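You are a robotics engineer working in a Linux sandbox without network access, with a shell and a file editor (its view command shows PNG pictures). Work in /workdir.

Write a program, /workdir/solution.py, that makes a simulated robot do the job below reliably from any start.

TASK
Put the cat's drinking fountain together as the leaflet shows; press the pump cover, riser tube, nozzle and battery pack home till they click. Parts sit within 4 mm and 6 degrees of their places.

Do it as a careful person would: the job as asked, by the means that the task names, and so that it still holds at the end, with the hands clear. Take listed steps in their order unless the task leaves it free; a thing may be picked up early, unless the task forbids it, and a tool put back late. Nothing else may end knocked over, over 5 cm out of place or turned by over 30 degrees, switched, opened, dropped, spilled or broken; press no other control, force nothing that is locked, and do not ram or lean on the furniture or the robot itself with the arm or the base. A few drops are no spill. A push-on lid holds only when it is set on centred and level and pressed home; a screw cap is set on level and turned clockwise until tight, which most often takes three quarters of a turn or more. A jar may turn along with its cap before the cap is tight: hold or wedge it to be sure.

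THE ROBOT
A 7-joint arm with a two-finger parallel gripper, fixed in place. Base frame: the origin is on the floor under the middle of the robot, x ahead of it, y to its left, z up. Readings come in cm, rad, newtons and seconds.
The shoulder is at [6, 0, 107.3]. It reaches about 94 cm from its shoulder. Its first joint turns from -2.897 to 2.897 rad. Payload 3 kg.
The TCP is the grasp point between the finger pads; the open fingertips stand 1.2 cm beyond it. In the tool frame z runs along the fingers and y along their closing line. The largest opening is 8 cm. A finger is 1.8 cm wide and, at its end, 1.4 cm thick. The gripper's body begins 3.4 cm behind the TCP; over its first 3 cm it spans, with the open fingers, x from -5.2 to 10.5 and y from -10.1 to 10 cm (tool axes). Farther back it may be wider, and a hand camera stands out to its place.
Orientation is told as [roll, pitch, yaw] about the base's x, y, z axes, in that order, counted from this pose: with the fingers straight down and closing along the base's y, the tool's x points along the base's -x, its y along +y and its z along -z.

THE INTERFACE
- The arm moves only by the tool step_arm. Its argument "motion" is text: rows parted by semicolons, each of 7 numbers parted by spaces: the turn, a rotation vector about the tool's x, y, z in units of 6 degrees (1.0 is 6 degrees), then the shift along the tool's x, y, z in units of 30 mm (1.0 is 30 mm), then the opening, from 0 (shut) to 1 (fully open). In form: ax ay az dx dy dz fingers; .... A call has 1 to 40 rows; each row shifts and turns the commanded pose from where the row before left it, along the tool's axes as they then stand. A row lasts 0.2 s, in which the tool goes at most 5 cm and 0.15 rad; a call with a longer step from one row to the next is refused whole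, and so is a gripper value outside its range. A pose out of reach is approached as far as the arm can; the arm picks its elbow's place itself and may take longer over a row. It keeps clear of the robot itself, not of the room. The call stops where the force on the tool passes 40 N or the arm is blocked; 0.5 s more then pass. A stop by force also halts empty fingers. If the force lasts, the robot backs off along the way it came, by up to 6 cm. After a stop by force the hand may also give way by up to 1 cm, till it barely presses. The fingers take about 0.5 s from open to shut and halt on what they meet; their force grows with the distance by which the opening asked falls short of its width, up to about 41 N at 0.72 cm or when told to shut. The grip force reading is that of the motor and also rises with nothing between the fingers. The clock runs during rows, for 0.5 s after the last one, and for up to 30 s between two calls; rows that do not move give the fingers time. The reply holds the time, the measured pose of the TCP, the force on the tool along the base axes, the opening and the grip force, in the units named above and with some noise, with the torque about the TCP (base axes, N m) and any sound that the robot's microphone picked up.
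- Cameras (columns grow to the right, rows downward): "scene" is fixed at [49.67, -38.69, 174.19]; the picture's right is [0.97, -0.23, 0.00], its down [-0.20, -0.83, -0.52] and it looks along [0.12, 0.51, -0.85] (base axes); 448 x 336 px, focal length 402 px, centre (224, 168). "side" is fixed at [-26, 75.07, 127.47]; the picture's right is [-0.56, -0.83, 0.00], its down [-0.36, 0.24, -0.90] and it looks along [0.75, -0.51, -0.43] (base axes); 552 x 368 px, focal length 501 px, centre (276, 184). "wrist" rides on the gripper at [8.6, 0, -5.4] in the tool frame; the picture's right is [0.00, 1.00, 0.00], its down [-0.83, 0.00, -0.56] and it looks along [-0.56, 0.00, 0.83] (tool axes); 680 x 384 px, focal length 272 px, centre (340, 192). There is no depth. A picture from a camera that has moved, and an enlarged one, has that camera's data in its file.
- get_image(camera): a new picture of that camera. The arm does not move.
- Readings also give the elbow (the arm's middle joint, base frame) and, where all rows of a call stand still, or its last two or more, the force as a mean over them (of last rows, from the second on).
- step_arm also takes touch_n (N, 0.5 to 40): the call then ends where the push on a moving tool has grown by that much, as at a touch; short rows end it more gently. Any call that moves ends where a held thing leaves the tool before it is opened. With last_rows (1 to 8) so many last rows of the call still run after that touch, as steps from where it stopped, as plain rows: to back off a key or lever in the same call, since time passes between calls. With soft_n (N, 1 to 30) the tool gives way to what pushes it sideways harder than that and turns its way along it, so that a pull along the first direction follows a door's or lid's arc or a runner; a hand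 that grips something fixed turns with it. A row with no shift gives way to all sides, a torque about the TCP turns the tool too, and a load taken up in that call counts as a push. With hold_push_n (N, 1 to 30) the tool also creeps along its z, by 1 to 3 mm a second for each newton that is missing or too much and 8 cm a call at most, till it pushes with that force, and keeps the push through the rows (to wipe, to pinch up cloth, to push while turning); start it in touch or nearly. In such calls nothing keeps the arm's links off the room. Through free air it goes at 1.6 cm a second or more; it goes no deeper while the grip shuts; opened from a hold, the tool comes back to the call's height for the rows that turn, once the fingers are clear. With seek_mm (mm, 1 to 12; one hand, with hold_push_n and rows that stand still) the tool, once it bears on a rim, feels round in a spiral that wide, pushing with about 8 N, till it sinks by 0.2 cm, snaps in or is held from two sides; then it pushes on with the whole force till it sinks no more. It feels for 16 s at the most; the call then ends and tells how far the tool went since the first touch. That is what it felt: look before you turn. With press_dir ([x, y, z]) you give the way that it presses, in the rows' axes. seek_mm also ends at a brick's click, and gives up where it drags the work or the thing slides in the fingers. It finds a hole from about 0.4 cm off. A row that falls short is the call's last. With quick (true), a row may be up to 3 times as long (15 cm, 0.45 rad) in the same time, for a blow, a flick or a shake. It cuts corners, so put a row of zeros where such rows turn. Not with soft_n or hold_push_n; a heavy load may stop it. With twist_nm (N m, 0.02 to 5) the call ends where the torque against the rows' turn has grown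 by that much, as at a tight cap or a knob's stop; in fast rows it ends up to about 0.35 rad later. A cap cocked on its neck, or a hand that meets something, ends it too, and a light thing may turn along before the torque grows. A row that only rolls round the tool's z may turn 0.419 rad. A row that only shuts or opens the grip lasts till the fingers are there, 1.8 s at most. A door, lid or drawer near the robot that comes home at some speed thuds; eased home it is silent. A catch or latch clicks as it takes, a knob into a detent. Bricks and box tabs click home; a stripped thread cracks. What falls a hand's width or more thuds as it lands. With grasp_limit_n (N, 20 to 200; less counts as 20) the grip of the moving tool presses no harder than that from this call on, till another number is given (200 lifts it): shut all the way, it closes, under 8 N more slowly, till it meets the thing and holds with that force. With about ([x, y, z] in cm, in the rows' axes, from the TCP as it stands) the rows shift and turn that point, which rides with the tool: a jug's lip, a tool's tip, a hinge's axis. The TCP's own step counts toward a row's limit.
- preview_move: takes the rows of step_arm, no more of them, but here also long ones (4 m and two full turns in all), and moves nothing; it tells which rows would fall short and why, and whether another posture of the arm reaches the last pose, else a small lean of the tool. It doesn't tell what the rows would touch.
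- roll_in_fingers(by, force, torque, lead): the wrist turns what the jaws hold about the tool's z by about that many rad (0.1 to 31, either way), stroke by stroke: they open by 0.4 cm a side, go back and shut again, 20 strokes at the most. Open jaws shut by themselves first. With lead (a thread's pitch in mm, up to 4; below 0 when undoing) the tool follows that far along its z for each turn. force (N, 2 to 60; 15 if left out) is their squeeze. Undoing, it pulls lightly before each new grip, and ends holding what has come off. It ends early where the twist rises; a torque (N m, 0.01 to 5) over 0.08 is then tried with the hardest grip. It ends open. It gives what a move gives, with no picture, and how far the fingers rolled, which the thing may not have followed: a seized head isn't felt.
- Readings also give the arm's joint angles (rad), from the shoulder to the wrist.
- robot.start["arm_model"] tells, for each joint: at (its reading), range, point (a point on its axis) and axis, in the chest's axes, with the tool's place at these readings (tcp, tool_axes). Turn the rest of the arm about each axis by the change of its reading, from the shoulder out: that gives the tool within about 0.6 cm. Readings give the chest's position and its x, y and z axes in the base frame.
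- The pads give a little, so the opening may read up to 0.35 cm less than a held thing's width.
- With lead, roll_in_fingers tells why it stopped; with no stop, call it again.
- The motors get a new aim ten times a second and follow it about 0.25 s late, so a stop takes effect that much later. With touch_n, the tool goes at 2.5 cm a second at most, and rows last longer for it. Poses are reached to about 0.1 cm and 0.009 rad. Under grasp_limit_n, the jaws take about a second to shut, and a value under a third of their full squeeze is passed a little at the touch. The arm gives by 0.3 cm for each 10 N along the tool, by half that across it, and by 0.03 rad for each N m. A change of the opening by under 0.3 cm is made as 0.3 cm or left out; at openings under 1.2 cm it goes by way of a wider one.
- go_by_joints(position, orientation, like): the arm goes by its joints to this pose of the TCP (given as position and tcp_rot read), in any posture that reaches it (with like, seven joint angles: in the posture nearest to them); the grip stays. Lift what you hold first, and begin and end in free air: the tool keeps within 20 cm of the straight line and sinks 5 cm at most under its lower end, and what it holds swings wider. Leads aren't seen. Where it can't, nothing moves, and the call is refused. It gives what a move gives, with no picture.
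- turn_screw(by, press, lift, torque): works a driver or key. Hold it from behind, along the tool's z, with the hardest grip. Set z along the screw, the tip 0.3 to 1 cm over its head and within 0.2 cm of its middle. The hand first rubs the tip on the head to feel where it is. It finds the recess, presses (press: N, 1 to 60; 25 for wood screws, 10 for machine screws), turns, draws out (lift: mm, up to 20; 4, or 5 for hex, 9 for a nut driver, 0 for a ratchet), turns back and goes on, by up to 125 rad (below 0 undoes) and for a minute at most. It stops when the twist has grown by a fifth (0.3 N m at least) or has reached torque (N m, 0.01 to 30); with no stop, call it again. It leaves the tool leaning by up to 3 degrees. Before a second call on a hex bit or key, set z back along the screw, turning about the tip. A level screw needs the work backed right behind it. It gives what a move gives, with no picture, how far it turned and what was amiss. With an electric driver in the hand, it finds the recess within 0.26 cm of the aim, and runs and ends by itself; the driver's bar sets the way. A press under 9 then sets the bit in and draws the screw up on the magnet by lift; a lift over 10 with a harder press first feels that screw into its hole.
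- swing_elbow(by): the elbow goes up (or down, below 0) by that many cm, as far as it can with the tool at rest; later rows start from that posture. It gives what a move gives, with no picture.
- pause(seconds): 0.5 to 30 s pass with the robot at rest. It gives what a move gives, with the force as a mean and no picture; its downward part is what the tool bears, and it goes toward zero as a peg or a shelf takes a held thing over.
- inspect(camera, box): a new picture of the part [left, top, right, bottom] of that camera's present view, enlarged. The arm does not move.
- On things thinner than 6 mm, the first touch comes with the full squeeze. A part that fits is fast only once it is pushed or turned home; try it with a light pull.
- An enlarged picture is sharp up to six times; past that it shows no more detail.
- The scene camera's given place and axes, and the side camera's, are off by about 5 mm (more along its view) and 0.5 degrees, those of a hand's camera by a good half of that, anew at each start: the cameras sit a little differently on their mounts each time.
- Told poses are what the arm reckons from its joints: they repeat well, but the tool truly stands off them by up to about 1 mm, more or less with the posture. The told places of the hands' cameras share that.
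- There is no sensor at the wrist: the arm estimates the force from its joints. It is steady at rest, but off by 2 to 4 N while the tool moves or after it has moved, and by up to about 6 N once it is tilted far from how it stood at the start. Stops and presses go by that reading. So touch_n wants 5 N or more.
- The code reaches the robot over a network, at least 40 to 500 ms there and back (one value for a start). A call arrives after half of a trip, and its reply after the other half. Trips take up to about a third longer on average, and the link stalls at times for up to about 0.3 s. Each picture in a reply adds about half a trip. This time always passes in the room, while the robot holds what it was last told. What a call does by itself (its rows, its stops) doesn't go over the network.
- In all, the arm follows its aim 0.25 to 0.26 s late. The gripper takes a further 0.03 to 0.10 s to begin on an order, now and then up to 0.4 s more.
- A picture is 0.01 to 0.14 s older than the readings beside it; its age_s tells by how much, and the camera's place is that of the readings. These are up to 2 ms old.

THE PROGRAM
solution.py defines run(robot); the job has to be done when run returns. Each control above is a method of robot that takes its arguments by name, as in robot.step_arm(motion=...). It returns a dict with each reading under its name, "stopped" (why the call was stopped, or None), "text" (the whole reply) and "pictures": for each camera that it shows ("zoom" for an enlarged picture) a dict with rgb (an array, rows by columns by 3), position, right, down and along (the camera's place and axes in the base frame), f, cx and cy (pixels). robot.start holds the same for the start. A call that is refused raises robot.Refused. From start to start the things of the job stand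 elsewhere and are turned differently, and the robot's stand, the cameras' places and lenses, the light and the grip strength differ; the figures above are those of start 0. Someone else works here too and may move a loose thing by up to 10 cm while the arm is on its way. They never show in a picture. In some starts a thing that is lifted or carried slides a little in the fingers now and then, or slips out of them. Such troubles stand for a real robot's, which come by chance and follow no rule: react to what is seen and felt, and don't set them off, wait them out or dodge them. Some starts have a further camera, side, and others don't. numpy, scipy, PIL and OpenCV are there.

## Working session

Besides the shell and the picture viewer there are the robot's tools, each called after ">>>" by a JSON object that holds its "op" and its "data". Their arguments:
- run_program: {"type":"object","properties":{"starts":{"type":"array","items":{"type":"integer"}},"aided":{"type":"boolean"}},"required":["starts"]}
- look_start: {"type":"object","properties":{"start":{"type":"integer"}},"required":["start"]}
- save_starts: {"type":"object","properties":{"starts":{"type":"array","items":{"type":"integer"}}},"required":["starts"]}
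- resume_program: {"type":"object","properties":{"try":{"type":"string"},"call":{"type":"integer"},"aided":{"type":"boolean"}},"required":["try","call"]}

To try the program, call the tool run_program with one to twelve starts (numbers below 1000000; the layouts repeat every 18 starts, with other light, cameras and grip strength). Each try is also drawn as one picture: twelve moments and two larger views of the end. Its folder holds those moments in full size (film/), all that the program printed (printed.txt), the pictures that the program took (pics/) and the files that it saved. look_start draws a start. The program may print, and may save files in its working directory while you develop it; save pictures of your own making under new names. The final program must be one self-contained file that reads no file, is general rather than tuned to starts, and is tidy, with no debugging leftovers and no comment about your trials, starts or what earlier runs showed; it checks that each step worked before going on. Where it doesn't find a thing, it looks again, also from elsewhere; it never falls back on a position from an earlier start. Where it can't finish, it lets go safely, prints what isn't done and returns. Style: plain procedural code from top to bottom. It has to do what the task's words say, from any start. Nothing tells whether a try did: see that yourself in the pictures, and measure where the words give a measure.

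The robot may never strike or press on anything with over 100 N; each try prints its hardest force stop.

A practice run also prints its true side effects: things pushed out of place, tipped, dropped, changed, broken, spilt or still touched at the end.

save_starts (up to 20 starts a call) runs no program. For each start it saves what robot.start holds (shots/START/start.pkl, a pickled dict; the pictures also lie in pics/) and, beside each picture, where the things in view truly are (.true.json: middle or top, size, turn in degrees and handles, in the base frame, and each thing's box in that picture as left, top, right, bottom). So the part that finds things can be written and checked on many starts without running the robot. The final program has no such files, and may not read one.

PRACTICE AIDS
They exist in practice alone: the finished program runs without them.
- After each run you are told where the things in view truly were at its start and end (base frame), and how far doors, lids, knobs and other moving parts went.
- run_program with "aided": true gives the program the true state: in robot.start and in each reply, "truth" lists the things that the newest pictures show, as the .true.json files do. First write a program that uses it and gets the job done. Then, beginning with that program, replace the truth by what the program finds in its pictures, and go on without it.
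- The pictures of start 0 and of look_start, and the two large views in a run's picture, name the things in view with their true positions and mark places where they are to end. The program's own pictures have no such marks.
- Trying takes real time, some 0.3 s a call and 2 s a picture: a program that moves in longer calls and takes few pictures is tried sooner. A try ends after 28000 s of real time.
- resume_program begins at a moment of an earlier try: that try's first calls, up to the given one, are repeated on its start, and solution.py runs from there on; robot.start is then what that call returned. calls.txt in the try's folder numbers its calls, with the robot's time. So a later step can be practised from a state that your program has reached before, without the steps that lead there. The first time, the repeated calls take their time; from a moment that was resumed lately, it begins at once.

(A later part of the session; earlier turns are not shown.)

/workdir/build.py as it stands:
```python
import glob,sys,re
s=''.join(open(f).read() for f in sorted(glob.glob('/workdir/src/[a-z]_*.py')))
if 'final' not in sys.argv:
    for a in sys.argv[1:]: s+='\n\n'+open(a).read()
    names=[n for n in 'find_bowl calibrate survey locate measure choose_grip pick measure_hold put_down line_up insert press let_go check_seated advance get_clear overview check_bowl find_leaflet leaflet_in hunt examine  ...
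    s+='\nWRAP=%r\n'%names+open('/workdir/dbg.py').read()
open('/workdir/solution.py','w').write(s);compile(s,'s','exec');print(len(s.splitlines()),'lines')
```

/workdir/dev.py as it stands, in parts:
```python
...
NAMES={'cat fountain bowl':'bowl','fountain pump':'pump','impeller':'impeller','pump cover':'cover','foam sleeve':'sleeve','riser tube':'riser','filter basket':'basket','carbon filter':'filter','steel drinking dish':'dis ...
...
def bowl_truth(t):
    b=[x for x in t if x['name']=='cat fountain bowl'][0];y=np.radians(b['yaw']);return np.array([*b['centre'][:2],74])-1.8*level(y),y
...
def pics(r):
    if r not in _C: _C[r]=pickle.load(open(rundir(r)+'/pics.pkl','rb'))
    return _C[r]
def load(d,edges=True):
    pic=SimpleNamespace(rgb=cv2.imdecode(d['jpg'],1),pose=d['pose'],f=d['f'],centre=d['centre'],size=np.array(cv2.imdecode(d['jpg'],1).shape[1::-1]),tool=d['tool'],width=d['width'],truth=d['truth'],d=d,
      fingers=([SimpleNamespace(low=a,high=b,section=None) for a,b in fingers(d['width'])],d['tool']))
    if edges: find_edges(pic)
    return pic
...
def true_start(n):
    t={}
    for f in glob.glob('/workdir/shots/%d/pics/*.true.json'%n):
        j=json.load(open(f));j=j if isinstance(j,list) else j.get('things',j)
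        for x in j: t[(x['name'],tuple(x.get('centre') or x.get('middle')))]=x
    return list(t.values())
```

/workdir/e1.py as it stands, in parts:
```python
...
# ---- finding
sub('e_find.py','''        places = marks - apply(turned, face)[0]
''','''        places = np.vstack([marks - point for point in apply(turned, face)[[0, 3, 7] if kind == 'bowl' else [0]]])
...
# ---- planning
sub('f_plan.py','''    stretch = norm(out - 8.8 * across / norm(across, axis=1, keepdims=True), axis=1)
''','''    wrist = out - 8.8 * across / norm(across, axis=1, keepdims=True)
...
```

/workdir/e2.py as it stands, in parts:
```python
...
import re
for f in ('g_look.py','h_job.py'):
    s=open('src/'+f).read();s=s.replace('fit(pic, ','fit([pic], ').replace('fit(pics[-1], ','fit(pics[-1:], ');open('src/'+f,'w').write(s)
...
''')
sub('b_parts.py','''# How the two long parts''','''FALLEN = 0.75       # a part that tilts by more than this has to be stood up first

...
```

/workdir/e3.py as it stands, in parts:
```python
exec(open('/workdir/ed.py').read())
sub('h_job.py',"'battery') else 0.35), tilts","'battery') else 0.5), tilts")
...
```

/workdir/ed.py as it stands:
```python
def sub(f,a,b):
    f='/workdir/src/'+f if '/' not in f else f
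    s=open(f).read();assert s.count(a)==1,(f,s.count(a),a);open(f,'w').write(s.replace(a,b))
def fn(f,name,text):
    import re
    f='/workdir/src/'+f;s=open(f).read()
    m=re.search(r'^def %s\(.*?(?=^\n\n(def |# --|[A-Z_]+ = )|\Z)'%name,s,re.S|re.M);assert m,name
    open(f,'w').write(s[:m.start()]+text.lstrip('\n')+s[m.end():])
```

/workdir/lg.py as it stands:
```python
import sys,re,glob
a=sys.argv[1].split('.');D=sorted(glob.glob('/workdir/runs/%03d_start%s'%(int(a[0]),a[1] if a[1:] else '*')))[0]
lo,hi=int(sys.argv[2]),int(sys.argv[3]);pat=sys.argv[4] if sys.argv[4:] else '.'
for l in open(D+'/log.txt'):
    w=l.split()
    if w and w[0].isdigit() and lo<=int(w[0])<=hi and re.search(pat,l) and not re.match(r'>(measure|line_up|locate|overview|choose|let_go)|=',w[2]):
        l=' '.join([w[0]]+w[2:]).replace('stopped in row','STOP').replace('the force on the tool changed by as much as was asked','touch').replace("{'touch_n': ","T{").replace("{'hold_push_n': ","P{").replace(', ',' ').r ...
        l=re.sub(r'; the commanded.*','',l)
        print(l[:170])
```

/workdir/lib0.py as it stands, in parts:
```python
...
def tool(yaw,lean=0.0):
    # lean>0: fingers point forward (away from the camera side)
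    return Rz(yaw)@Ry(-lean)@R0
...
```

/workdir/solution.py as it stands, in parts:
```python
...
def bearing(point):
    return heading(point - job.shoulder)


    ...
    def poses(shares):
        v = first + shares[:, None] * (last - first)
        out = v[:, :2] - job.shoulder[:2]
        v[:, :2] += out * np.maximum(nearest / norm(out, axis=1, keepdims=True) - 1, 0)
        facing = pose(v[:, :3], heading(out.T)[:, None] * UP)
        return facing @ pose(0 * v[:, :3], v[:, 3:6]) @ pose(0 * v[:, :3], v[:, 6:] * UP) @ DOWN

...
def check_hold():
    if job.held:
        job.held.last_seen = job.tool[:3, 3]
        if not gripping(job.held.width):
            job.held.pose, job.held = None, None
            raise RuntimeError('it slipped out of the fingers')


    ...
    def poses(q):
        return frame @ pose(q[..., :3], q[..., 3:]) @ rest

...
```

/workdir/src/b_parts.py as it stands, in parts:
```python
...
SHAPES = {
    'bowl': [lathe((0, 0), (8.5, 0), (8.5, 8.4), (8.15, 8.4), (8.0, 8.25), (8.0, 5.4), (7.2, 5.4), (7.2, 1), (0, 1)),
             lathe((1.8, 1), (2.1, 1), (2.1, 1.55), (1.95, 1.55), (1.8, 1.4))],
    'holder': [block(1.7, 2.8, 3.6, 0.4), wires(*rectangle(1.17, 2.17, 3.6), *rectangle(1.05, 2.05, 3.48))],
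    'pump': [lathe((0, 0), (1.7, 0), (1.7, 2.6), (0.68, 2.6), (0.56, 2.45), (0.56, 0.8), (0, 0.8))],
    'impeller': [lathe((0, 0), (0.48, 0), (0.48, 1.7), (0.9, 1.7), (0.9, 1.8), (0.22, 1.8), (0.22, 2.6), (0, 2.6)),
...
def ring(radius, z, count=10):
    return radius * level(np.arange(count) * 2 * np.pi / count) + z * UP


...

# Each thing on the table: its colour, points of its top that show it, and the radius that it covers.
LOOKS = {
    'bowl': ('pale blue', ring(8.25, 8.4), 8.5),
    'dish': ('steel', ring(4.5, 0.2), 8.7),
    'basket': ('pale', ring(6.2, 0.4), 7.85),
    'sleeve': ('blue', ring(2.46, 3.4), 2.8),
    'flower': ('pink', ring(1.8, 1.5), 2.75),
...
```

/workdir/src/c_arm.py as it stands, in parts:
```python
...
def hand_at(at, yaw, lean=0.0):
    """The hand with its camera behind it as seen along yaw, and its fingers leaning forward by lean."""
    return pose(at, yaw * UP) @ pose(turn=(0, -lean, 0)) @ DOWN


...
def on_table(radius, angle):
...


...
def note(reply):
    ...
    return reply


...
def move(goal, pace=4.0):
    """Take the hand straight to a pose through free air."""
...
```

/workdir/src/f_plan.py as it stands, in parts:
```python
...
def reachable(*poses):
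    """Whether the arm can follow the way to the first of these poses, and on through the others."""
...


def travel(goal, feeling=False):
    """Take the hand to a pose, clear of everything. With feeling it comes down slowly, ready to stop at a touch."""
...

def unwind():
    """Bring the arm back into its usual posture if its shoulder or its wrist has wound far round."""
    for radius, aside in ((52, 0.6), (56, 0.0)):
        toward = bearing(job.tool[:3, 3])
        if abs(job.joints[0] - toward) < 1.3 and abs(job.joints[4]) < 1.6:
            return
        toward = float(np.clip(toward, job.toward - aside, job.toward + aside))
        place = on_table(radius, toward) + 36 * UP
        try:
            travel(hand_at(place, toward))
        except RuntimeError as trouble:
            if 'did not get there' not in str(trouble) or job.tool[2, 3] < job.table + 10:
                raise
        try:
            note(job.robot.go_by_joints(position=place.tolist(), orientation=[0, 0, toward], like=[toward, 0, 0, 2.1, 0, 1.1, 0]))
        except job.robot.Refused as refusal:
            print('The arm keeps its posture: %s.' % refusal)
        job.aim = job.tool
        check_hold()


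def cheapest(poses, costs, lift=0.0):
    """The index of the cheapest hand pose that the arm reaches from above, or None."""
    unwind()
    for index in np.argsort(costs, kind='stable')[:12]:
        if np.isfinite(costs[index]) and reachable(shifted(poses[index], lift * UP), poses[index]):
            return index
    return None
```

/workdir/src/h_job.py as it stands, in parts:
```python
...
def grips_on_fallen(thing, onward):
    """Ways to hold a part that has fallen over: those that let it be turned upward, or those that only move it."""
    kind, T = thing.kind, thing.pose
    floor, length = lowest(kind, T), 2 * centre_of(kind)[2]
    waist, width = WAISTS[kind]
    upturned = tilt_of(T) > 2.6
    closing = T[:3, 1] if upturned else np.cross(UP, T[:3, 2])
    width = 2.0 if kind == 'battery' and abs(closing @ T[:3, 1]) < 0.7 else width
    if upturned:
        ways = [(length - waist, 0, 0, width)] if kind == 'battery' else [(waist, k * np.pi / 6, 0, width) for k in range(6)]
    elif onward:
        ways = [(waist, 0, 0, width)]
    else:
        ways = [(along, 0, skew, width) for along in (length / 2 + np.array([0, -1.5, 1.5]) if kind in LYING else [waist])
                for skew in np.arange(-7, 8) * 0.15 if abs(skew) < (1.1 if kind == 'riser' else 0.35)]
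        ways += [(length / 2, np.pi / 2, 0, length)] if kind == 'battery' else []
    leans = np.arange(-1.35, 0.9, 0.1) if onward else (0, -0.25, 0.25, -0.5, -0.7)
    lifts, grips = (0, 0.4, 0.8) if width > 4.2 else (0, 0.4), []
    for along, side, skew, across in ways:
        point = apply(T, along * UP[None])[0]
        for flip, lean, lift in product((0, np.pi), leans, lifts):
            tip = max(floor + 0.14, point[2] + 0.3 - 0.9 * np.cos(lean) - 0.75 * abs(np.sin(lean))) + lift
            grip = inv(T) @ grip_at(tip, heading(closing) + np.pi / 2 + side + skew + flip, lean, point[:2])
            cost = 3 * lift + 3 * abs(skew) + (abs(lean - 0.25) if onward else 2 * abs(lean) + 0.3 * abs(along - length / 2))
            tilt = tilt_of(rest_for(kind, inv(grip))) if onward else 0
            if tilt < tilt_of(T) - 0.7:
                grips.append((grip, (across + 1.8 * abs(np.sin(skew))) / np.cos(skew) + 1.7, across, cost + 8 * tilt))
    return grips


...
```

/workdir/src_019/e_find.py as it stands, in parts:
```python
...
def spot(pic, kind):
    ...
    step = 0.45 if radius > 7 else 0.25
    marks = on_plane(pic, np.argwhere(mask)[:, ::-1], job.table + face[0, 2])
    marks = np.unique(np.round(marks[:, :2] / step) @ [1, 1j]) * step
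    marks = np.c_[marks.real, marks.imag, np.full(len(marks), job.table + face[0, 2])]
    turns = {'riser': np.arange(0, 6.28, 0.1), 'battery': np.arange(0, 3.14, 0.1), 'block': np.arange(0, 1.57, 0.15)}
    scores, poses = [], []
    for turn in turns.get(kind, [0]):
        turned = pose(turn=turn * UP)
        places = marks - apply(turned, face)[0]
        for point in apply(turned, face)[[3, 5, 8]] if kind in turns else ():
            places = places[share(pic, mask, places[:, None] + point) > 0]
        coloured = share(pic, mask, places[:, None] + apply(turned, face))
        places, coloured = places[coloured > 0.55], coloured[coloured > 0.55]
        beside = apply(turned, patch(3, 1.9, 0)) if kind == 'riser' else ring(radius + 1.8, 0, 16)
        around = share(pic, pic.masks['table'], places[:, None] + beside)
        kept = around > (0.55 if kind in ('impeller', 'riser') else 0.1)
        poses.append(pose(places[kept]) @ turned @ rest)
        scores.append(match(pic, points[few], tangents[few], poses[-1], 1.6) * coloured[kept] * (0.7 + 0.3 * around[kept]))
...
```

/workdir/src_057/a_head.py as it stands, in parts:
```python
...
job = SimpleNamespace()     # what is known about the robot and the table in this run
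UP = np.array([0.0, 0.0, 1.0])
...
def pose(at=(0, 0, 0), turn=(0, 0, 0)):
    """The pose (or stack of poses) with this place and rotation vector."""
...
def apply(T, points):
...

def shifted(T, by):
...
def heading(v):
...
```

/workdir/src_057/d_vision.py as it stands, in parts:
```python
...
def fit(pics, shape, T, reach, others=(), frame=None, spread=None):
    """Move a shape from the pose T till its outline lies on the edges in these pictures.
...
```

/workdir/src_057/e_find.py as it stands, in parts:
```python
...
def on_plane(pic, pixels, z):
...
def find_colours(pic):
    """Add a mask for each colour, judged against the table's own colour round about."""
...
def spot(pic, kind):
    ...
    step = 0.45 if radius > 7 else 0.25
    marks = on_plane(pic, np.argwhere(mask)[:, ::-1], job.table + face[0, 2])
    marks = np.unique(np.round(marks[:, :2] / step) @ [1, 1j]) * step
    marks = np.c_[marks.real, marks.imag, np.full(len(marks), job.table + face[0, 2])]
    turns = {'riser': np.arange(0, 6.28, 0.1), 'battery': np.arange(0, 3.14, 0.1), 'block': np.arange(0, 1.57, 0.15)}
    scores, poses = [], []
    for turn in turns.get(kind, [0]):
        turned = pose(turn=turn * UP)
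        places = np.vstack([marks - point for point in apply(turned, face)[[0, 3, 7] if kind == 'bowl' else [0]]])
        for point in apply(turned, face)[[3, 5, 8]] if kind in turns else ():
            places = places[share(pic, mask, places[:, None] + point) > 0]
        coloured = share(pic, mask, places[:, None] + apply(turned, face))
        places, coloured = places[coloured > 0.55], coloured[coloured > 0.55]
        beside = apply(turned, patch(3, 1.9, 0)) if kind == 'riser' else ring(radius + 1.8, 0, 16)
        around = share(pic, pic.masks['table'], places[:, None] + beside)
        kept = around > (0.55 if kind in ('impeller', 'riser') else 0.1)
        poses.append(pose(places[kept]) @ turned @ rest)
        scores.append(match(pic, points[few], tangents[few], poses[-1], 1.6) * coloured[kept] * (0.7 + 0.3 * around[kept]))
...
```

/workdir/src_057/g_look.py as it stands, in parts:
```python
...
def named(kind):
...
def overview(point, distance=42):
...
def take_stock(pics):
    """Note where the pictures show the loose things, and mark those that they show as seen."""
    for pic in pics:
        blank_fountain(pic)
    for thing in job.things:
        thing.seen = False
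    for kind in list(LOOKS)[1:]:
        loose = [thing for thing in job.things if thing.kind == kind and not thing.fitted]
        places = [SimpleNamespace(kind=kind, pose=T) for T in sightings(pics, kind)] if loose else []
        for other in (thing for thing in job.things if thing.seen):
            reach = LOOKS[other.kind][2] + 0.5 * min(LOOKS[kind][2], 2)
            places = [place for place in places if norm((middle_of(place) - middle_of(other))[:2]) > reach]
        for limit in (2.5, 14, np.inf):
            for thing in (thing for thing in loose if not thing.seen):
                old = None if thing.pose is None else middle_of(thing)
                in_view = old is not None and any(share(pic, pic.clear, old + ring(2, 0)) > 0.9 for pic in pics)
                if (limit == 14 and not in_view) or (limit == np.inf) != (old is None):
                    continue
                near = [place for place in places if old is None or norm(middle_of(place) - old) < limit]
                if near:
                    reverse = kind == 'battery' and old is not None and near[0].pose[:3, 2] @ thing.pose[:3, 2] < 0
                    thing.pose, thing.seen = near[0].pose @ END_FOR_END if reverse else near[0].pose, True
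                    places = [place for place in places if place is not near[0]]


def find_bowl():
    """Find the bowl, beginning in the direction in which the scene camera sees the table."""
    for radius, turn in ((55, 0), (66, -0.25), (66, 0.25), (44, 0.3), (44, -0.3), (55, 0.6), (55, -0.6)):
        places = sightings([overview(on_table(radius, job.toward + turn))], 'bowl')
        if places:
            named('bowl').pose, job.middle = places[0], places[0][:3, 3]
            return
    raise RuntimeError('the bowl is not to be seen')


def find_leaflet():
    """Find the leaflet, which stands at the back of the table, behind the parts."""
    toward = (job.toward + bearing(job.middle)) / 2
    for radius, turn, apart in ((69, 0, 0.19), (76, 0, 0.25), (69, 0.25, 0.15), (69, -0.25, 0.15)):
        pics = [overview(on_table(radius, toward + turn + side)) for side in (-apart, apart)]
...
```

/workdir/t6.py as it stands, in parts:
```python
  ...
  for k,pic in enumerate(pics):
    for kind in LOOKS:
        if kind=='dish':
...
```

```bash
cd /workdir && cat > t_b.py <<'EOF'
exec(open('dev.py').read())
def bowl_in(pic):
    _, _, sizes, centres = cv2.connectedComponentsWithStats(np.uint8(pic.masks['pale blue']))
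    found = [(None, 0)]
    for index in 1 + np.argsort(-sizes[1:, 4])[:3]:
        if sizes[index, 4] > 1500:
            T = pose(on_plane(pic, centres[index][None], job.table + 4)[0] - 4 * UP)
            for reach in (7, 1):
                T, quality = fit([pic], SHAPES['bowl'], T, (reach, reach, 0, 0, 0, 0))
            found.append((T, quality))
    return max(found, key=lambda result: result[1])
for r in sys.argv[1:]:
  out=[]
  for i,d in enumerate(pics(r)):
    if d['where'].startswith(('find_bowl','find_leaflet','survey')) and i<26:
        job.table=d['table'];job.middle=d['middle']
        p=load(d);find_colours(p)
        T,q=bowl_in(p);b=[x for x in (d['truth'] or []) if x['name']=='cat fountain bowl']
        tr=bowl_truth(d['truth'])[0] if b else None
        e=norm(T[:2,3]-tr[:2]) if b and T is not None else 99
        out.append('%s%.2f%s'%('*' if d['where'].startswith('find_bowl') else '',q,'' if e<1 else '(X%.0f)'%e if T is not None else ''))
  print(r,' '.join(out))
EOF
python3 t_b.py 70.8 70.15 70.16 70.10 63.9 63.12 63.14 63.17 57.0 57.2 57.3 57.4 57.5 57.6 57.7 57.11
```

```text
70.8 *0.65 *0.65 0.63 0.63 0.63 0.61 *0.62 *0.64 *0.64 *0.62 *0.65 *0.00 *0.66 *0.63 *0.65 *0.64 *0.62 *0.62 *0.00 *0.66
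70.15 *0.67 0.67 0.64 0.65 0.67 0.66 0.67
70.16 *0.69 0.64 0.64 0.65 0.67 0.72 0.69
70.10 *0.72 *0.69 *0.68 *0.71 0.69 0.67 0.69 0.72 0.70 0.00
63.9 *0.66 0.64 0.67 0.68 0.69 0.69 0.27(X54)
63.12 *0.67 *0.66 0.66 0.69 0.67 0.69 0.67 0.66 0.32(X17) 0.67 0.63 0.36(X20) 0.00 0.72 0.68 0.00
63.14 *0.65 0.62 0.66 0.67 0.69 0.69 0.68
63.17 *0.63 *0.63 *0.62 *0.61 0.66 0.64 0.18(X11) 0.64 0.69 0.15(X11)
57.0 *0.63 0.62 0.67 0.64 0.64 0.67 0.63
57.2 *0.55 0.64 0.63 0.65 0.69 0.69 0.00
57.3 *0.68 0.69 0.68 0.65 0.67 0.67 0.14(X9)
57.4 *0.66 0.66 0.69 0.66 0.69 0.68 0.00
57.5 *0.67 0.67 0.69 0.65 0.67 0.67 0.67
57.6 *0.63 0.62 0.61 0.64 0.64 0.66 0.25(X14) 0.00 0.67 0.64 0.20(X9) 0.23(X8) 0.67 0.68 0.00
57.7 *0.60 0.64 0.59 0.28(X17) 0.67 0.66 0.65
57.11 *0.60 0.56 0.54 0.64 0.66 0.67 0.66
```

```bash
cd /workdir && cat > e9.py <<'EOF'
exec(open('/workdir/ed.py').read())
fn('g_look.py','find_bowl','''def find_bowl():
    """Find the bowl, beginning in the direction in which the scene camera sees the table."""
    for radius, turn in ((55, 0), (66, -0.25), (66, 0.25), (44, 0.3), (44, -0.3), (55, 0.6), (55, -0.6), (78, 0)):
        pic = overview(on_table(radius, job.toward + turn))
        _, _, sizes, centres = cv2.connectedComponentsWithStats(np.uint8(pic.masks['pale blue']))
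        for index in 1 + np.argsort(-sizes[1:, cv2.CC_STAT_AREA])[:2]:
            T = pose(on_plane(pic, centres[index][None], job.table + 4)[0] - 4 * UP)
            for reach in (7, 1):
                T, quality = fit([pic], SHAPES['bowl'], T, (reach, reach, 0, 0, 0, 0))
            if quality > 0.47 and sizes[index, cv2.CC_STAT_AREA] > 1500:
                named('bowl').pose, job.middle = T, T[:3, 3]
                return
    raise RuntimeError('the bowl is not to be seen')
''')
sub('e_find.py',"""        places = np.vstack([marks - point for point in apply(turned, face)[[0, 3, 7] if kind == 'bowl' else [0]]])
""","""        places = marks - apply(turned, face)[0]
""")
sub('b_parts.py',"""    'bowl': ('pale blue', ring(8.25, 8.4), 8.5),
""","")
sub('b_parts.py',"# Each thing on the table: its colour","# Each loose thing on the table: its colour")
sub('g_look.py',"for kind in list(LOOKS)[1:]:","for kind in LOOKS:")
EOF
python3 e9.py; grep -n "LOOKS\[" src/*.py; python3 lg.py 70.16 95 150 | sed -e 's/ Q .*//' | cut -c1-260; grep -B3 -A3 "limit at" runs/070_start10/log.txt | cut -c1-200
```

```text
src/e_find.py:50:    colour, face, radius = LOOKS[kind]
src/g_look.py:132:            reach = LOOKS[other.kind][2] + 0.5 * min(LOOKS[kind][2], 2)
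src/g_look.py:296:        pic = overview(before, 32 if LOOKS[thing.kind][2] > 7 else 28)
src/g_look.py:306:    colour, _, radius = LOOKS[thing.kind]
src/g_look.py:313:            confusing = not other.fitted and (LOOKS[other.kind][2] < 7 or thing.kind in ('impeller', 'riser'))
src/g_look.py:354:    kind, radius = thing.kind, LOOKS[thing.kind][2]
src/g_look.py:376:    if LOOKS[thing.kind][2] > 7:
src/g_look.py:379:        leads += [(peak, 0.7 + 0.25 * LOOKS[thing.kind][2]) for peak in colour_peaks(pics, thing, near)]
src/h_job.py:220:    maps, radius, rest = relief(thing), LOOKS[thing.kind][2], rest_for(thing.kind, job.hold)
95 step 11 [-18.46 33.82 94.76] [-0.002 0.445 2.199] F [-0.2 2.6 -0.8] w 8.0 0.1
97 fit#27 cover q0.65 d [ 0 0.11 0 ] [ 0 0 -0.] ERR [0.05 0.06 0.07] tilt 0.0/0
97 >advance cover
98 step 7 [-6.05 50.52 110.02] [-0.003 0.002 1.81] F [-0.4 0.6 0.0] w 8.0 0.1
99 go_by_joints [-6.15 50.53 110.0] [-0.005 0.002 1.805] None
100 preview would fall short: row 4 5 6 (row 4: the arm would meet the robot's body; short by 11.6 cm and 0.122 rad; another posture of the arm reaches the last pose)
101 preview would fall short: row 4 5 6 (row 4: the arm would meet the robot's body; short by 11.6 cm and 0.209 rad; another posture of the arm reaches the last pose)
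102 preview would fall short: row 4 5 6 (row 4: the arm would meet the robot's body; short by 11.6 cm and 0.035 rad; another posture of the arm reaches the last pose)
103 preview would fall short: row 3 4 5 6 (row 3: the arm would meet the robot's body; short by 1.0 cm and 0.017 rad; another posture of the arm reaches the last pose)
104 preview would fall short: row 4 5 6 (row 4: the arm would meet the robot's body; short by 11.6 cm and 0.052 rad; another posture of the arm reaches the last pose)
105 preview would fall short: row 4 5 6 7 (row 4: the arm would meet the robot's body; short by 3.2 cm and 0.105 rad; another posture of the arm reaches the last pose)
106 preview would fall short: row 4 5 6 (row 4: the arm would meet the robot's body; short by 11.6 cm and 0.14 rad; another posture of the arm reaches the last pose)
107 preview would fall short: row 5 6 7 8 (row 5: the arm would meet the robot's body; short by 5.6 cm and 0.227 rad; another posture of the arm reaches the last pose)
108 preview would fall short: row 4 5 6 (row 4: the arm would meet the robot's body; short by 12.5 cm and 0.262 rad; no clear posture reaches the last pose from here; it 
109 preview would fall short: row 5 6 7 8 9 (row 5: the arm would meet the robot's body; short by 1.0 cm and 0.052 rad; another posture of the arm reaches the last pose)
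110 preview would fall short: row 4 5 6 7 (row 4: the arm would meet the robot's body; short by 2.2 cm and 0.07 rad; another posture of the arm reaches the last pose)
111 preview would fall short: row 6 7 8 9 10 (row 6: the arm would meet the robot's body; short by 2.4 cm and 0.14 rad; no clear posture reaches the last pose from here; 
111 grip True None
112 preview would fall short: row 3 4 5 6 (row 3: the arm would meet the robot's body; short by 1.0 cm and 0.0 rad; another posture of the arm reaches the last pose)
113 preview would fall short: row 3 4 5 6 (row 3: the arm would meet the robot's body; short by 1.0 cm and 0.017 rad; another posture of the arm reaches the last pose)
114 preview would fall short: row 3 4 5 6 (row 3: the arm would meet the robot's body; short by 1.0 cm and 0.0 rad; another posture of the arm reaches the last pose)
115 preview would fall short: row 3 4 5 6 (row 3: the arm would meet the robot's body; short by 2.0 cm and 0.052 rad; another posture of the arm reaches the last pose)
116 preview would fall short: row 3 4 5 6 (row 3: the arm would meet the robot's body; short by 1.0 cm and 0.0 rad; another posture of the arm reaches the last pose)
117 preview would fall short: row 4 5 6 7 (row 4: the arm would meet the robot's body; short by 4.4 cm and 0.14 rad; another posture of the arm reaches the last pose)
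118 preview would fall short: row 3 4 5 6 (row 3: the arm would meet the robot's body; short by 1.0 cm and 0.017 rad; another posture of the arm reaches the last pose)
119 preview would fall short: row 5 6 7 8 (row 5: the arm would meet the robot's body; short by 5.8 cm and 0.227 rad; another posture of the arm reaches the last pose)
120 preview would fall short: row 4 5 6 (row 4: the arm would meet the robot's body; short by 12.8 cm and 0.244 rad; no clear posture reaches the last pose from here; it 
121 preview would fall short: row 5 6 7 8 9 (row 5: the arm would meet the robot's body; short by 1.0 cm and 0.052 rad; another posture of the arm reaches the last pose)
122 preview would fall short: row 4 5 6 7 (row 4: the arm would meet the robot's body; short by 3.4 cm and 0.087 rad; another posture of the arm reaches the last pose)
123 preview would fall short: row 6 7 8 9 10 (row 6: the arm would meet the robot's body; short by 2.5 cm and 0.14 rad; no clear posture reaches the last pose from here; 
123 grip False None
123 ! the hand cannot get at it
123 >get_clear
124 step 1 [-6.08 50.6 109.99] [-0.005 0.002 1.805] F [-0.6 0.3 0.1] w 8.0 0.1
125 step 4 [-6.05 50.53 115.01] [-0.005 0.002 1.805] F [0.3 0.5 -1.9] w 8.0 0.0
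125 >check_bowl
127 step 7 [18.79 47.94 107.03] [0.009 0.45 1.318] F [-2.3 0.5 -0.4] w 8.0 0.0
128 step 1 [18.63 47.95 107.15] [-0.005 0.447 1.313] F [-0.8 -0.4 -1.4] w 8.0 0.1
129 fit#28 bowl q0.69 d [-0.01 -0.1 0 ] [0 0 -0.] ERR [-0.05 -0.11 0.02] tilt 0.0/0
129 >examine cover
130 preview would fall short: row 5 6 7 (row 5: the arm would meet the robot's body; short by 5.0 cm and 0.07 rad; no clear posture reaches the last pose from here; it do
131 preview would fall short: row 5 (row 5: the arm would meet the robot's body; short by 1.8 cm and 0.017 rad; no clear posture reaches the last pose from here; it does 
132 preview would fall short: row 4 5 6 (row 4: the arm would meet the robot's body; short by 3.7 cm and 0.052 rad; no clear posture reaches the last pose from here; it d
133 preview would fall short: row 5 6 7 (row 5: the arm would meet the robot's body; short by 0.8 cm and 0.017 rad; another posture of the arm reaches the last pose)
134 preview would fall short: row 5 6 7 (row 5: the arm would meet the robot's body; short by 9.3 cm and 0.157 rad; no clear posture reaches the last pose from here; it d
136 step 12 [-18.11 31.17 88.26] [-0.006 0.141 1.192] F [0.2 -0.2 0.8] w 8.0 0.0
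138 step 8 [-6.08 50.56 109.98] [-0.003 0.002 1.806] F [-0.5 -0.6 -0.4] w 8.0 0.1
139 go_by_joints [-6.12 50.54 110.0] [0.002 -0.003 1.801] None
140 preview would fall short: row 4 5 6 (row 4: the arm would meet the robot's body; short by 10.5 cm and 0.157 rad; no clear posture reaches the last pose from here; it 
141 preview would fall short: row 3 4 5 6 (row 3: the arm would meet the robot's body; short by 1.2 cm and 0.0 rad; no clear posture reaches the last pose from here; it d
142 preview would fall short: row 4 5 6 (row 4: the arm would meet the robot's body; short by 9.2 cm and 0.244 rad; another posture of the arm reaches the last pose)
143 preview would fall short: row 4 5 6 (row 4: the arm would meet the robot's body; short by 9.1 cm and 0.14 rad; another posture of the arm reaches the last pose)
144 preview would fall short: row 4 5 6 (row 4: the arm would meet the robot's body; short by 9.2 cm and 0.07 rad; another posture of the arm reaches the last pose)
145 preview would fall short: row 4 5 6 (row 4: the arm would meet the robot's body; short by 9.1 cm and 0.244 rad; another posture of the arm reaches the last pose)
146 preview would fall short: row 4 5 6 (row 4: the arm would meet the robot's body; short by 8.9 cm and 0.157 rad; another posture of the arm reaches the last pose)
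147 preview would fall short: row 4 5 6 (row 4: the arm would meet the robot's body; short by 8.9 cm and 0.087 rad; another posture of the arm reaches the last pose)
148 preview would fall short: row 4 5 6 (row 4: the arm would meet the robot's body; short by 9.3 cm and 0.244 rad; another posture of the arm reaches the last pose)
149 preview would fall short: row 3 4 5 6 (row 3: the arm would meet the robot's body; short by 1.2 cm and 0.017 rad; another posture of the arm reaches the last pose)
150 preview would fall short: row 4 5 6 (row 4: the arm would meet the robot's body; short by 9.2 cm and 0.244 rad; another posture of the arm reaches the last pose)
 167  239.6    fit#42 riser q0.40 d [ 0.07 -0.15 -0.  ] [-0.   0.  -0.5] ERR [0.07, -0.24, 0.06] tilt 94.0/94
 167  239.6   = True
 168  241.4   step 1  [35.78, -10.68, 78.45] [-0.002, -0.25, -1.588] F [-0.5, 0.6, 1.0] w 3.13 0.0    Q -1.7 -0.9 2.0 2.8 1.6 0.6 0.4
 169  244.0   step 7 {'touch_n': 7} [35.79, -10.72, 75.42] [-0.004, -0.248, -1.589] F [-0.9, 0.1, 1.4] w 3.13 0.2  stopped in row 7: the force on the tool passed its limit at 40 N (the readings are fr
 170  245.9   step 1 {'grasp_limit_n': 20} [35.79, -10.72, 75.43] [-0.004, -0.248, -1.589] F [-0.9, 0.3, 1.5] w 1.33 18.7    Q -1.8 -1.0 2.1 2.8 1.7 0.6 0.3
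 171  247.4   step 1 {'grasp_limit_n': 200} [35.79, -10.72, 75.43] [-0.004, -0.248, -1.589] F [-1.1, 0.2, 1.7] w 1.3 32.5    Q -1.8 -1.0 2.1 2.8 1.7 0.6 0.3
 172  249.0  step 3  [35.8, -10.7, 77.88] [-0.004, -0.248, -1.587] F [-1.1, 1.6, -1.2] w 1.3 32.6    Q -1.7 -0.9 2.0 2.8 1.6 0.6 0.4
```

```bash
cd /workdir && cat > t_c.py <<'EOF'
exec(open('dev.py').read())
for n in range(18):
    t=true_start(n);o=[]
    for x in t:
        c=np.array(x.get('centre') or x.get('middle'))[:2]-(6,0);r,b=norm(c),heading(c)
        if (r<41 or abs(b)>1.75 or r>84) and x['name']!='fountain leaflet': o.append('%s %.0f/%.2f'%(NAMES.get(x['name'],x['name']),r,b))
    print(n,sorted(set(o)))
EOF
python3 t_c.py;  python3 lg.py 70.16 150 215 | sed -e 's/F \[.*Q/Q/' | cut -c1-160 | grep -v preview
```

```text
0 ['riser 39/0.59']
1 ['basket 75/1.79', 'cover 54/1.81', 'dish 85/0.93']
2 ['battery 84/-0.81', 'block 32/0.02', 'nozzle 38/-0.78', 'riser 39/-0.19', 'sleeve 31/-0.35']
3 ['cover 41/1.19', 'impeller 36/1.39', 'pump 38/1.85', 'riser 49/2.03']
4 ['basket 65/1.87', 'battery 88/0.74', 'cover 41/1.89', 'riser 38/1.54']
5 ['basket 65/1.93', 'cover 35/1.50', 'filter 41/1.07', 'impeller 39/1.64']
6 ['block 38/1.61', 'cover 48/2.03']
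7 ['filter 36/0.38', 'filter 40/0.60']
8 ['basket 84/0.86']
9 ['block 32/0.02', 'cover 40/-0.35', 'filter 38/-0.82', 'impeller 23/0.03', 'pump 30/-0.49', 'riser 40/0.52', 'sleeve 38/0.28']
10 ['block 32/-0.14', 'nozzle 86/-1.09', 'riser 32/-0.41']
11 ['basket 68/1.91', 'block 49/1.81', 'cover 40/1.70', 'impeller 56/2.09', 'pump 49/2.10', 'riser 45/1.87']
12 ['cover 58/2.01', 'dish 86/0.86', 'impeller 68/1.99']
13 ['block 39/0.91']
14 ['basket 80/1.88', 'block 44/1.83', 'filter 86/0.79', 'riser 37/1.45']
15 []
16 ['basket 57/1.94', 'block 40/1.87', 'cover 40/2.19', 'filter 37/1.17', 'pump 41/1.68', 'riser 33/1.45']
17 ['basket 72/1.89', 'riser 55/1.86']
161 step 17 [-12.6 37.46 86.51] [0.006 -0.282 -2.384] Q 1.8 0.1 0.2 2.6 0.4 0.6 -2.3
162 >pose_in cover
162 fit#30 cover q0.50 d [ 0.01 0.13 -0.21] [ 0.7 0.6 0 ] ERR [0.08 0.17 -0.13] tilt 0.9/0
162 >advance cover
166 grip True ([-17.54 32.99 77.42 -0.0 -0.0 0.0 -0.62] (2.46 0.96))
166 >pick cover
167 step 19 [-15.58 34.49 83.88] [0.098 0.002 2.405] Q 0.9 0.3 1.1 2.7 -0.4 0.4 -0.0
168 step 7 [-17.52 33.05 82.34] [0.0 0.002 1.573] Q 0.8 0.6 1.2 2.6 -1.1 0.6 1.4
169 fit#31 cover q0.58 d [ 0.01 -0.09 0 ] [0 0 0.] ERR [0.07 0.1 0.07] tilt 0.0/0
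170 step 1 [-17.44 32.9 80.34] [0.0 0.001 1.576] Q 0.9 0.6 1.1 2.6 -1.2 0.6 1.4
171 step 6 T{7} [-17.49 32.9 77.37] [0.002 0.001 1.576] Q 1.0 0.7 1.0 2.6 -1.3 0.6 1.5
172 step 1 {'grasp_limit_n': 20} [-17.48 32.9 77.38] [0.002 0.001 1.576] Q 1.0 0.7 1.0 2.6 -1.3 0.6 1.5
173 step 1 {'grasp_limit_n': 200} [-17.48 32.9 77.38] [0.002 0.001 1.576] Q 1.0 0.7 1.0 2.6 -1.3 0.6 1.5
174 step 3 [-17.46 32.93 79.84] [0.002 0.001 1.576] Q 0.9 0.6 1.1 2.6 -1.2 0.6 1.4
174 >insert cover
176 step 2 [-17.49 32.85 87.77] [0.002 0.0 1.578] Q 0.5 0.7 1.5 2.6 -1.0 0.8 1.3
177 step 10 [18.68 48.11 87.78] [-0.003 0.005 1.344] Q -0.1 0.8 1.4 2.3 -1.1 1.0 0.7
178 step 10 T{8} [18.64 48.11 83.29] [-0.005 0.003 1.342] Q 0.0 0.9 1.2 2.3 -1.2 0.9 0.7
179 fit#32 cover q0.85 d [ 0.07 0 -0.06] [-0.1 -1.3 0 ] ERR [0.03 0.03 0.18] tilt 1.2/0
179 fit#32 pump q0.68 d [0.08 0.04 0 ] [0 0 0.] ERR [-0.02 0.09 0.02] tilt 0.0/0
180 step 1 [18.71 48.17 82.46] [-0.003 0.023 1.344] Q 0.1 0.9 1.2 2.3 -1.2 0.9 0.7
181 fit#33 cover q0.85 d [0 0 0.01] [0 0.1 0 ] ERR [-0.01 0.04 0.15] tilt 0.1/1
181 fit#33 pump q0.74 d [ 0.01 -0.02 0 ] [0 0 0.] ERR [-0.01 0.07 0.02] tilt 0.0/0
182 step 1 [18.74 48.17 82.48] [-0.003 0.023 1.342] Q 0.1 0.9 1.2 2.3 -1.2 0.9 0.7
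182 >bring_home cover
183 step 12 T{6} [18.8 48.33 80.37] [-0.003 0.023 1.342] F [-1.3 -0.4 2.4] w 0.83 20.0 STOP 12: touch
184 step 2 T{6} [18.71 48.19 80.29] [-0.004 0.021 1.344] Q 0.1 0.9 1.1 2.3 -1.2 0.9 0.8
185 step 10 P{12} [18.72 48.23 80.26] [-0.002 0.019 1.344] Q 0.1 0.9 1.1 2.3 -1.2 0.9 0.8
186 step 10 P{17} [18.69 48.24 80.25] [-0.004 0.017 1.344] Q 0.1 0.9 1.1 2.3 -1.2 0.9 0.8
187 step 10 P{22} [18.73 48.29 80.15] [-0.005 0.017 1.342] Q 0.1 0.9 1.1 2.3 -1.2 0.9 0.8
188 step 1 [18.72 48.26 80.16] [-0.006 0.014 1.342] Q 0.1 0.9 1.1 2.3 -1.2 0.9 0.8
189 step 1 [18.67 48.17 80.17] [-0.004 0.016 1.342] Q 0.1 0.9 1.1 2.3 -1.2 0.9 0.8
190 step 1 [18.67 48.17 80.18] [-0.004 0.016 1.342] Q 0.1 0.9 1.1 2.3 -1.2 0.9 0.8
191 step 3 [18.71 48.14 82.57] [-0.006 0.016 1.342] Q 0.1 0.9 1.2 2.3 -1.2 0.9 0.7
192 step 2 [18.72 48.24 86.65] [-0.002 0.021 1.344] Q -0.0 0.8 1.3 2.3 -1.1 1.0 0.7
192 >check_seated cover
193 step 1 [18.71 48.25 86.62] [-0.002 0.021 1.344] Q -0.0 0.8 1.3 2.3 -1.1 1.0 0.7
194 fit#34 cover q0.80 d [-0.03 0.05 -0.11] [0.2 0.1 0 ] ERR [0.06 0.12 -0.03] tilt 0.2/0
194 fit#34 cover q0.61 d [0 -0.06 0 ] [ 0 0 -0.] ERR [0.06 0.07 0.07] tilt 0.0/0
194 >confirm sleeve
195 step 6 [19.3 50.37 109.92] [0.002 0.002 1.32] Q -0.2 0.7 1.8 2.1 -0.7 1.4 0.5
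196 go_by_joints [19.21 50.28 110.07] [-0.002 0.0 1.316] None Q [1.21 -0.105 0.101 2.114 0.01 1.133 -0.01]
198 step 7 [2.3 58.78 94.78] [-0.003 0.448 1.636] Q 1.5 0.5 0.2 1.6 -0.1 1.5 0.1
200 fit#36 sleeve q0.88 d [0.06 0.1 0 ] [ 0 0 -0.] ERR [0.05 0.0 0.02] tilt 0.0/0
200 >advance sleeve
201 grip True ([2.35 57.6 77.62 0.0 -0.0 0.0 0.2] (7.1 5.6))
201 >pick sleeve
202 step 4 [2.38 57.64 82.57] [0.0 0.0 1.829] Q 1.4 0.5 0.2 2.1 -0.2 0.6 -0.1
203 fit#37 sleeve q0.81 d [-0.05 -0.05 0 ] [0 0 0.] ERR [-0.01 -0.05 0.02] tilt 0.0/0
204 step 1 [2.29 57.6 80.58] [0.002 0.002 1.827] Q 1.4 0.5 0.2 2.1 -0.2 0.5 -0.1
205 step 7 T{7} [2.25 57.58 77.53] [0.002 0.0 1.829] Q 1.4 0.6 0.2 2.1 -0.2 0.5 -0.0
206 step 1 [2.25 57.57 77.54] [0.002 0.0 1.829] F [-1.6 1.0 0.5] w 5.26 1.4 STOP 1: the held thing left the tool
207 step 3 [2.31 57.51 79.99] [0.002 0.0 1.829] Q 1.4 0.5 0.2 2.1 -0.2 0.5 -0.1
207 >insert sleeve
209 step 2 [2.24 57.54 87.94] [0.002 0.0 1.829] Q 1.4 0.4 0.3 2.1 -0.1 0.7 -0.1
210 step 5 [18.73 48.13 87.94] [0.0 -0.002 1.339] Q 1.2 0.2 0.1 2.4 -0.0 0.6 0.0
211 step 9 T{8} [18.72 48.17 83.94] [0.0 -0.002 1.339] Q 1.2 0.3 0.1 2.4 -0.1 0.5 0.0
212 fit#38 sleeve q0.75 d [ 0.21 0 -0.1 ] [0 0.8 0 ] ERR [-0.0 -0.22 0.18] tilt 0.7/0
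212 fit#38 cover q0.75 d [ 0.01 0.01 0 ] [0 0 0.] ERR [0.06 0.09 0.07] tilt 0.0/0
213 step 1 [18.7 48.31 83.24] [-0.005 -0.01 1.33] Q 1.2 0.3 0.1 2.4 -0.1 0.4 0.1
214 fit#39 sleeve q0.75 d [ 0 0 -0.] [0 0 0.] ERR [-0.02 -0.16 0.16] tilt 0.3/1
214 fit#39 cover q0.68 d [-0.03 -0.04 0 ] [ 0 0 -0.] ERR [0.03 0.05 0.07] tilt 0.0/0
215 step 1 [18.68 48.3 83.19] [0.0 -0.014 1.335] Q 1.2 0.3 0.1 2.4 -0.1 0.4 0.0
215 >bring_home sleeve
```

```bash
cd /workdir && cat > x_j.py <<'EOF'
def run(robot):
    job.robot, job.offset, job.mount_error, job.clicked = robot, np.eye(4), np.eye(4), False
    note(robot.start);job.aim, job.opening, job.held,job.hold,job.leaflet,job.things,job.table = job.tool, 8, None,None,None,[],74
    job.shoulder=np.array([6,0,107.3])
    for t in (1.8,1.2):
      for r,z in ((52,36),(60,27),(56,22),(48,20)):
        move(hand_at(on_table(52,t)+36*UP,t))
        try: note(robot.go_by_joints(position=(on_table(r,t)+z*UP).tolist(),orientation=[0,0,t],like=[t,0,0,2.1,0,1.1,0]))
        except robot.Refused as e: print(t,r,z,e);continue
        job.aim=job.tool;out=[]
        for rad,b in ((40,2.19),(49,2.1),(38,1.85),(33,1.45),(35,2.2)):
            n=''
            for roll in (-1.5,-.8,0,.8,1.5,2.3):
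                g=hand_at(on_table(rad,b)+3*UP,b+roll);n+='x.'[not reachable(shifted(g,5*UP),g)]
            out.append(n)
        print(t,r,z,np.round(job.joints,1),out)
EOF
python3 build.py x_j.py
```

```text
1785 lines
```

>>> {"op": "resume_program", "data": {"try": "070_start16", "call": 98, "aided": true}}

```text
start 16: the program ran to its end; ended at 146 s after 256 calls; force stops 0; side effects: none; picture: runs/071_start16/film.png
truly, at the start (base frame, cm): cat fountain bowl middle [20.5, 48.2, 78.2], turned 2.0 degrees; fountain pump middle [1.7, 40.3, 75.3], turned 88.0 degrees; impeller middle [2.3, 50.2, 75.3], turned -93.0 degrees; foam sleeve middle [2.3, 57.6, 75.7], turned 85.0 degrees; filter basket middle [-14.5, 53.0, 75.7], turned -35.0 degrees; carbon filter middle [13.2, 64.3, 74.8], turned -50.0 degrees; carbon filter middle [54.2, 39.3, 74.8], turned 121.0 degrees; carbon filter middle [20.5, 34.0, 74.8], turned -72.0 degrees; steel drinking dish middle [55.5, 63.5, 75.1], turned 56.0 degrees; flower spout middle [45.2, 45.8, 74.8], turned 113.0 degrees; pump cover middle [-17.6, 32.8, 75.6], turned 157.0 degrees; riser tube middle [10.0, 32.5, 74.9], turned 92.0 degrees; nozzle middle [28.4, 65.9, 74.8], turned -154.0 degrees; battery pack middle [36.7, 32.9, 75.0], turned 172.0 degrees; small drying block middle [-5.5, 37.8, 74.8], turned 0.0 degrees; fountain leaflet middle [16.3, 80.1, 87.3], turned -3.0 degrees
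truly, at the end (base frame, cm): cat fountain bowl middle [20.5, 48.2, 78.2], turned 2.0 degrees; fountain pump middle [18.7, 48.0, 76.3], turned 93.0 degrees; impeller middle [18.7, 48.1, 77.1], turned -145.0 degrees; foam sleeve middle [2.3, 57.6, 75.7], turned 85.0 degrees; filter basket middle [-14.5, 53.0, 75.7], turned -35.0 degrees; carbon filter middle [13.2, 64.3, 74.8], turned -50.0 degrees; carbon filter middle [54.2, 39.3, 74.8], turned 121.0 degrees; carbon filter middle [20.5, 34.0, 74.8], turned -72.0 degrees; steel drinking dish middle [55.5, 63.5, 75.1], turned 56.0 degrees; flower spout middle [45.2, 45.8, 74.8], turned 113.0 degrees; pump cover middle [-17.6, 32.8, 75.6], turned 157.0 degrees; riser tube middle [10.0, 32.5, 74.9], turned 92.0 degrees; nozzle middle [28.4, 65.9, 74.8], turned -154.0 degrees; battery pack middle [36.7, 32.9, 75.0], turned 172.0 degrees; small drying block middle [-5.5, 37.8, 74.8], turned 0.0 degrees; fountain leaflet middle [16.3, 80.1, 87.3], turned -3.0 degrees
1.8 52 36 [ 1.7 -0.1  0.1  2.1  0.   1.1 -0. ] ['......', 'xxxxxx', 'xxxxxx', 'xxxxxx', '......']
1.8 60 27 [ 1.7  0.2  0.1  2.  -0.   1.   0. ] ['.xxxxx', 'xxxxxx', 'xxxxxx', 'xxxxxx', '..x.xx']
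1.8 56 22 [ 1.8  0.2 -0.   2.2  0.   0.8 -0. ] ['.xxxxx', 'xxxxxx', 'xxxxxx', 'xxxxxx', '..x.xx']
1.8 48 20 [ 1.7  0.   0.1  2.4  0.   0.7 -0. ] ['...xxx', 'xxxxxx', 'xxxxxx', 'xxxxxx', '..x.xx']
1.2 52 36 [ 1.3 -0.1 -0.1  2.1 -0.   1.1  0. ] ['......', 'xxxxxx', 'xxxxxx', 'xxxxxx', '......']
1.2 60 27 [ 1.2  0.2  0.   2.  -0.   1.   0. ] ['.xxxxx', 'xxxxxx', 'xxxxxx', 'xxxxxx', '..x.xx']
1.2 56 22 [ 1.4  0.2 -0.2  2.2  0.1  0.8 -0. ] ['.xxxxx', 'xxxxxx', 'xxxxxx', 'xxxxxx', '..x.xx']
1.2 48 20 [ 1.4  0.  -0.2  2.4 -0.   0.7  0. ] ['....xx', 'xxxxxx', 'xxxxxx', 'xxxxxx', '....xx']
calls 256 pics 0 cpu 4 t 142.3
```

```bash
cd /workdir && cat > e9.py <<'EOF'
exec(open('/workdir/ed.py').read())
fn('f_plan.py','unwind','''def unwind():
    """Bring the arm back into its usual posture: the elbow up, and the upper arm leaning a little toward the hand."""
    toward = float(np.clip(bearing(job.tool[:3, 3]), job.toward - 0.6, job.toward + 0.6))
    try:
        travel(hand_at(on_table(52, toward) + 36 * UP, toward))
    except RuntimeError as trouble:
        if 'did not get there' not in str(trouble) or job.tool[2, 3] < job.table + 10:
            raise
    for radius, height in ((60, 27), (52, 36), (60, 27)):
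        place = on_table(radius, toward) + height * UP
        try:
            note(job.robot.go_by_joints(position=place.tolist(), orientation=[0, 0, toward], like=[toward, 0, 0, 2, 0, 1, 0]))
        except job.robot.Refused:
            continue
        job.aim = job.tool
        check_hold()
        if radius == 60:
            return
''')
fn('f_plan.py','cheapest','''def cheapest(poses, costs, lift=0.0):
    """The index of the cheapest hand pose that the arm reaches from above, if need be after unwinding; or None."""
    wound = abs(job.joints[0] - bearing(job.tool[:3, 3])) > 1.3 or abs(job.joints[4]) > 1.6
    choices = [index for index in np.argsort(costs, kind='stable')[:12] if np.isfinite(costs[index])]
    for afresh in (True,) if wound else (False, True):
        if afresh and choices:
            unwind()
        for index in choices:
            if reachable(shifted(poses[index], lift * UP), poses[index]):
                return index
    return None
''')
sub('h_job.py',"tip = max(floor + 0.14,","tip = max(floor + 0.19,")
EOF
python3 e9.py; python3 build.py final && python3 lint.py; awk 'length>130' solution.py; python3 build.py
```

```text
1693 lines
unused ['run']
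long [123, 843, 1553]
    'dish': [lathe((1.17, 0), (7.8, 0), (7.8, 0.7), (8.7, 0.7), (8.7, 0.9), (7.63, 0.9), (7.45, 0.2), (1.5, 0.2), (1.5, 2.2), (1.17, 2.2))],
    costs += risk(relief(), shifted(poses, -2 * UP), 8) + 0.2 * np.maximum(32 - norm(poses[:, :2, 3] - job.shoulder[:2], axis=1), 0)
    if norm(miss[:2]) < 0.35 and abs(miss[2]) < 0.35 and tilt_of(thing.pose) < 0.09 and (thing.clicked or thing.kind not in CLICKS):
1770 lines
```

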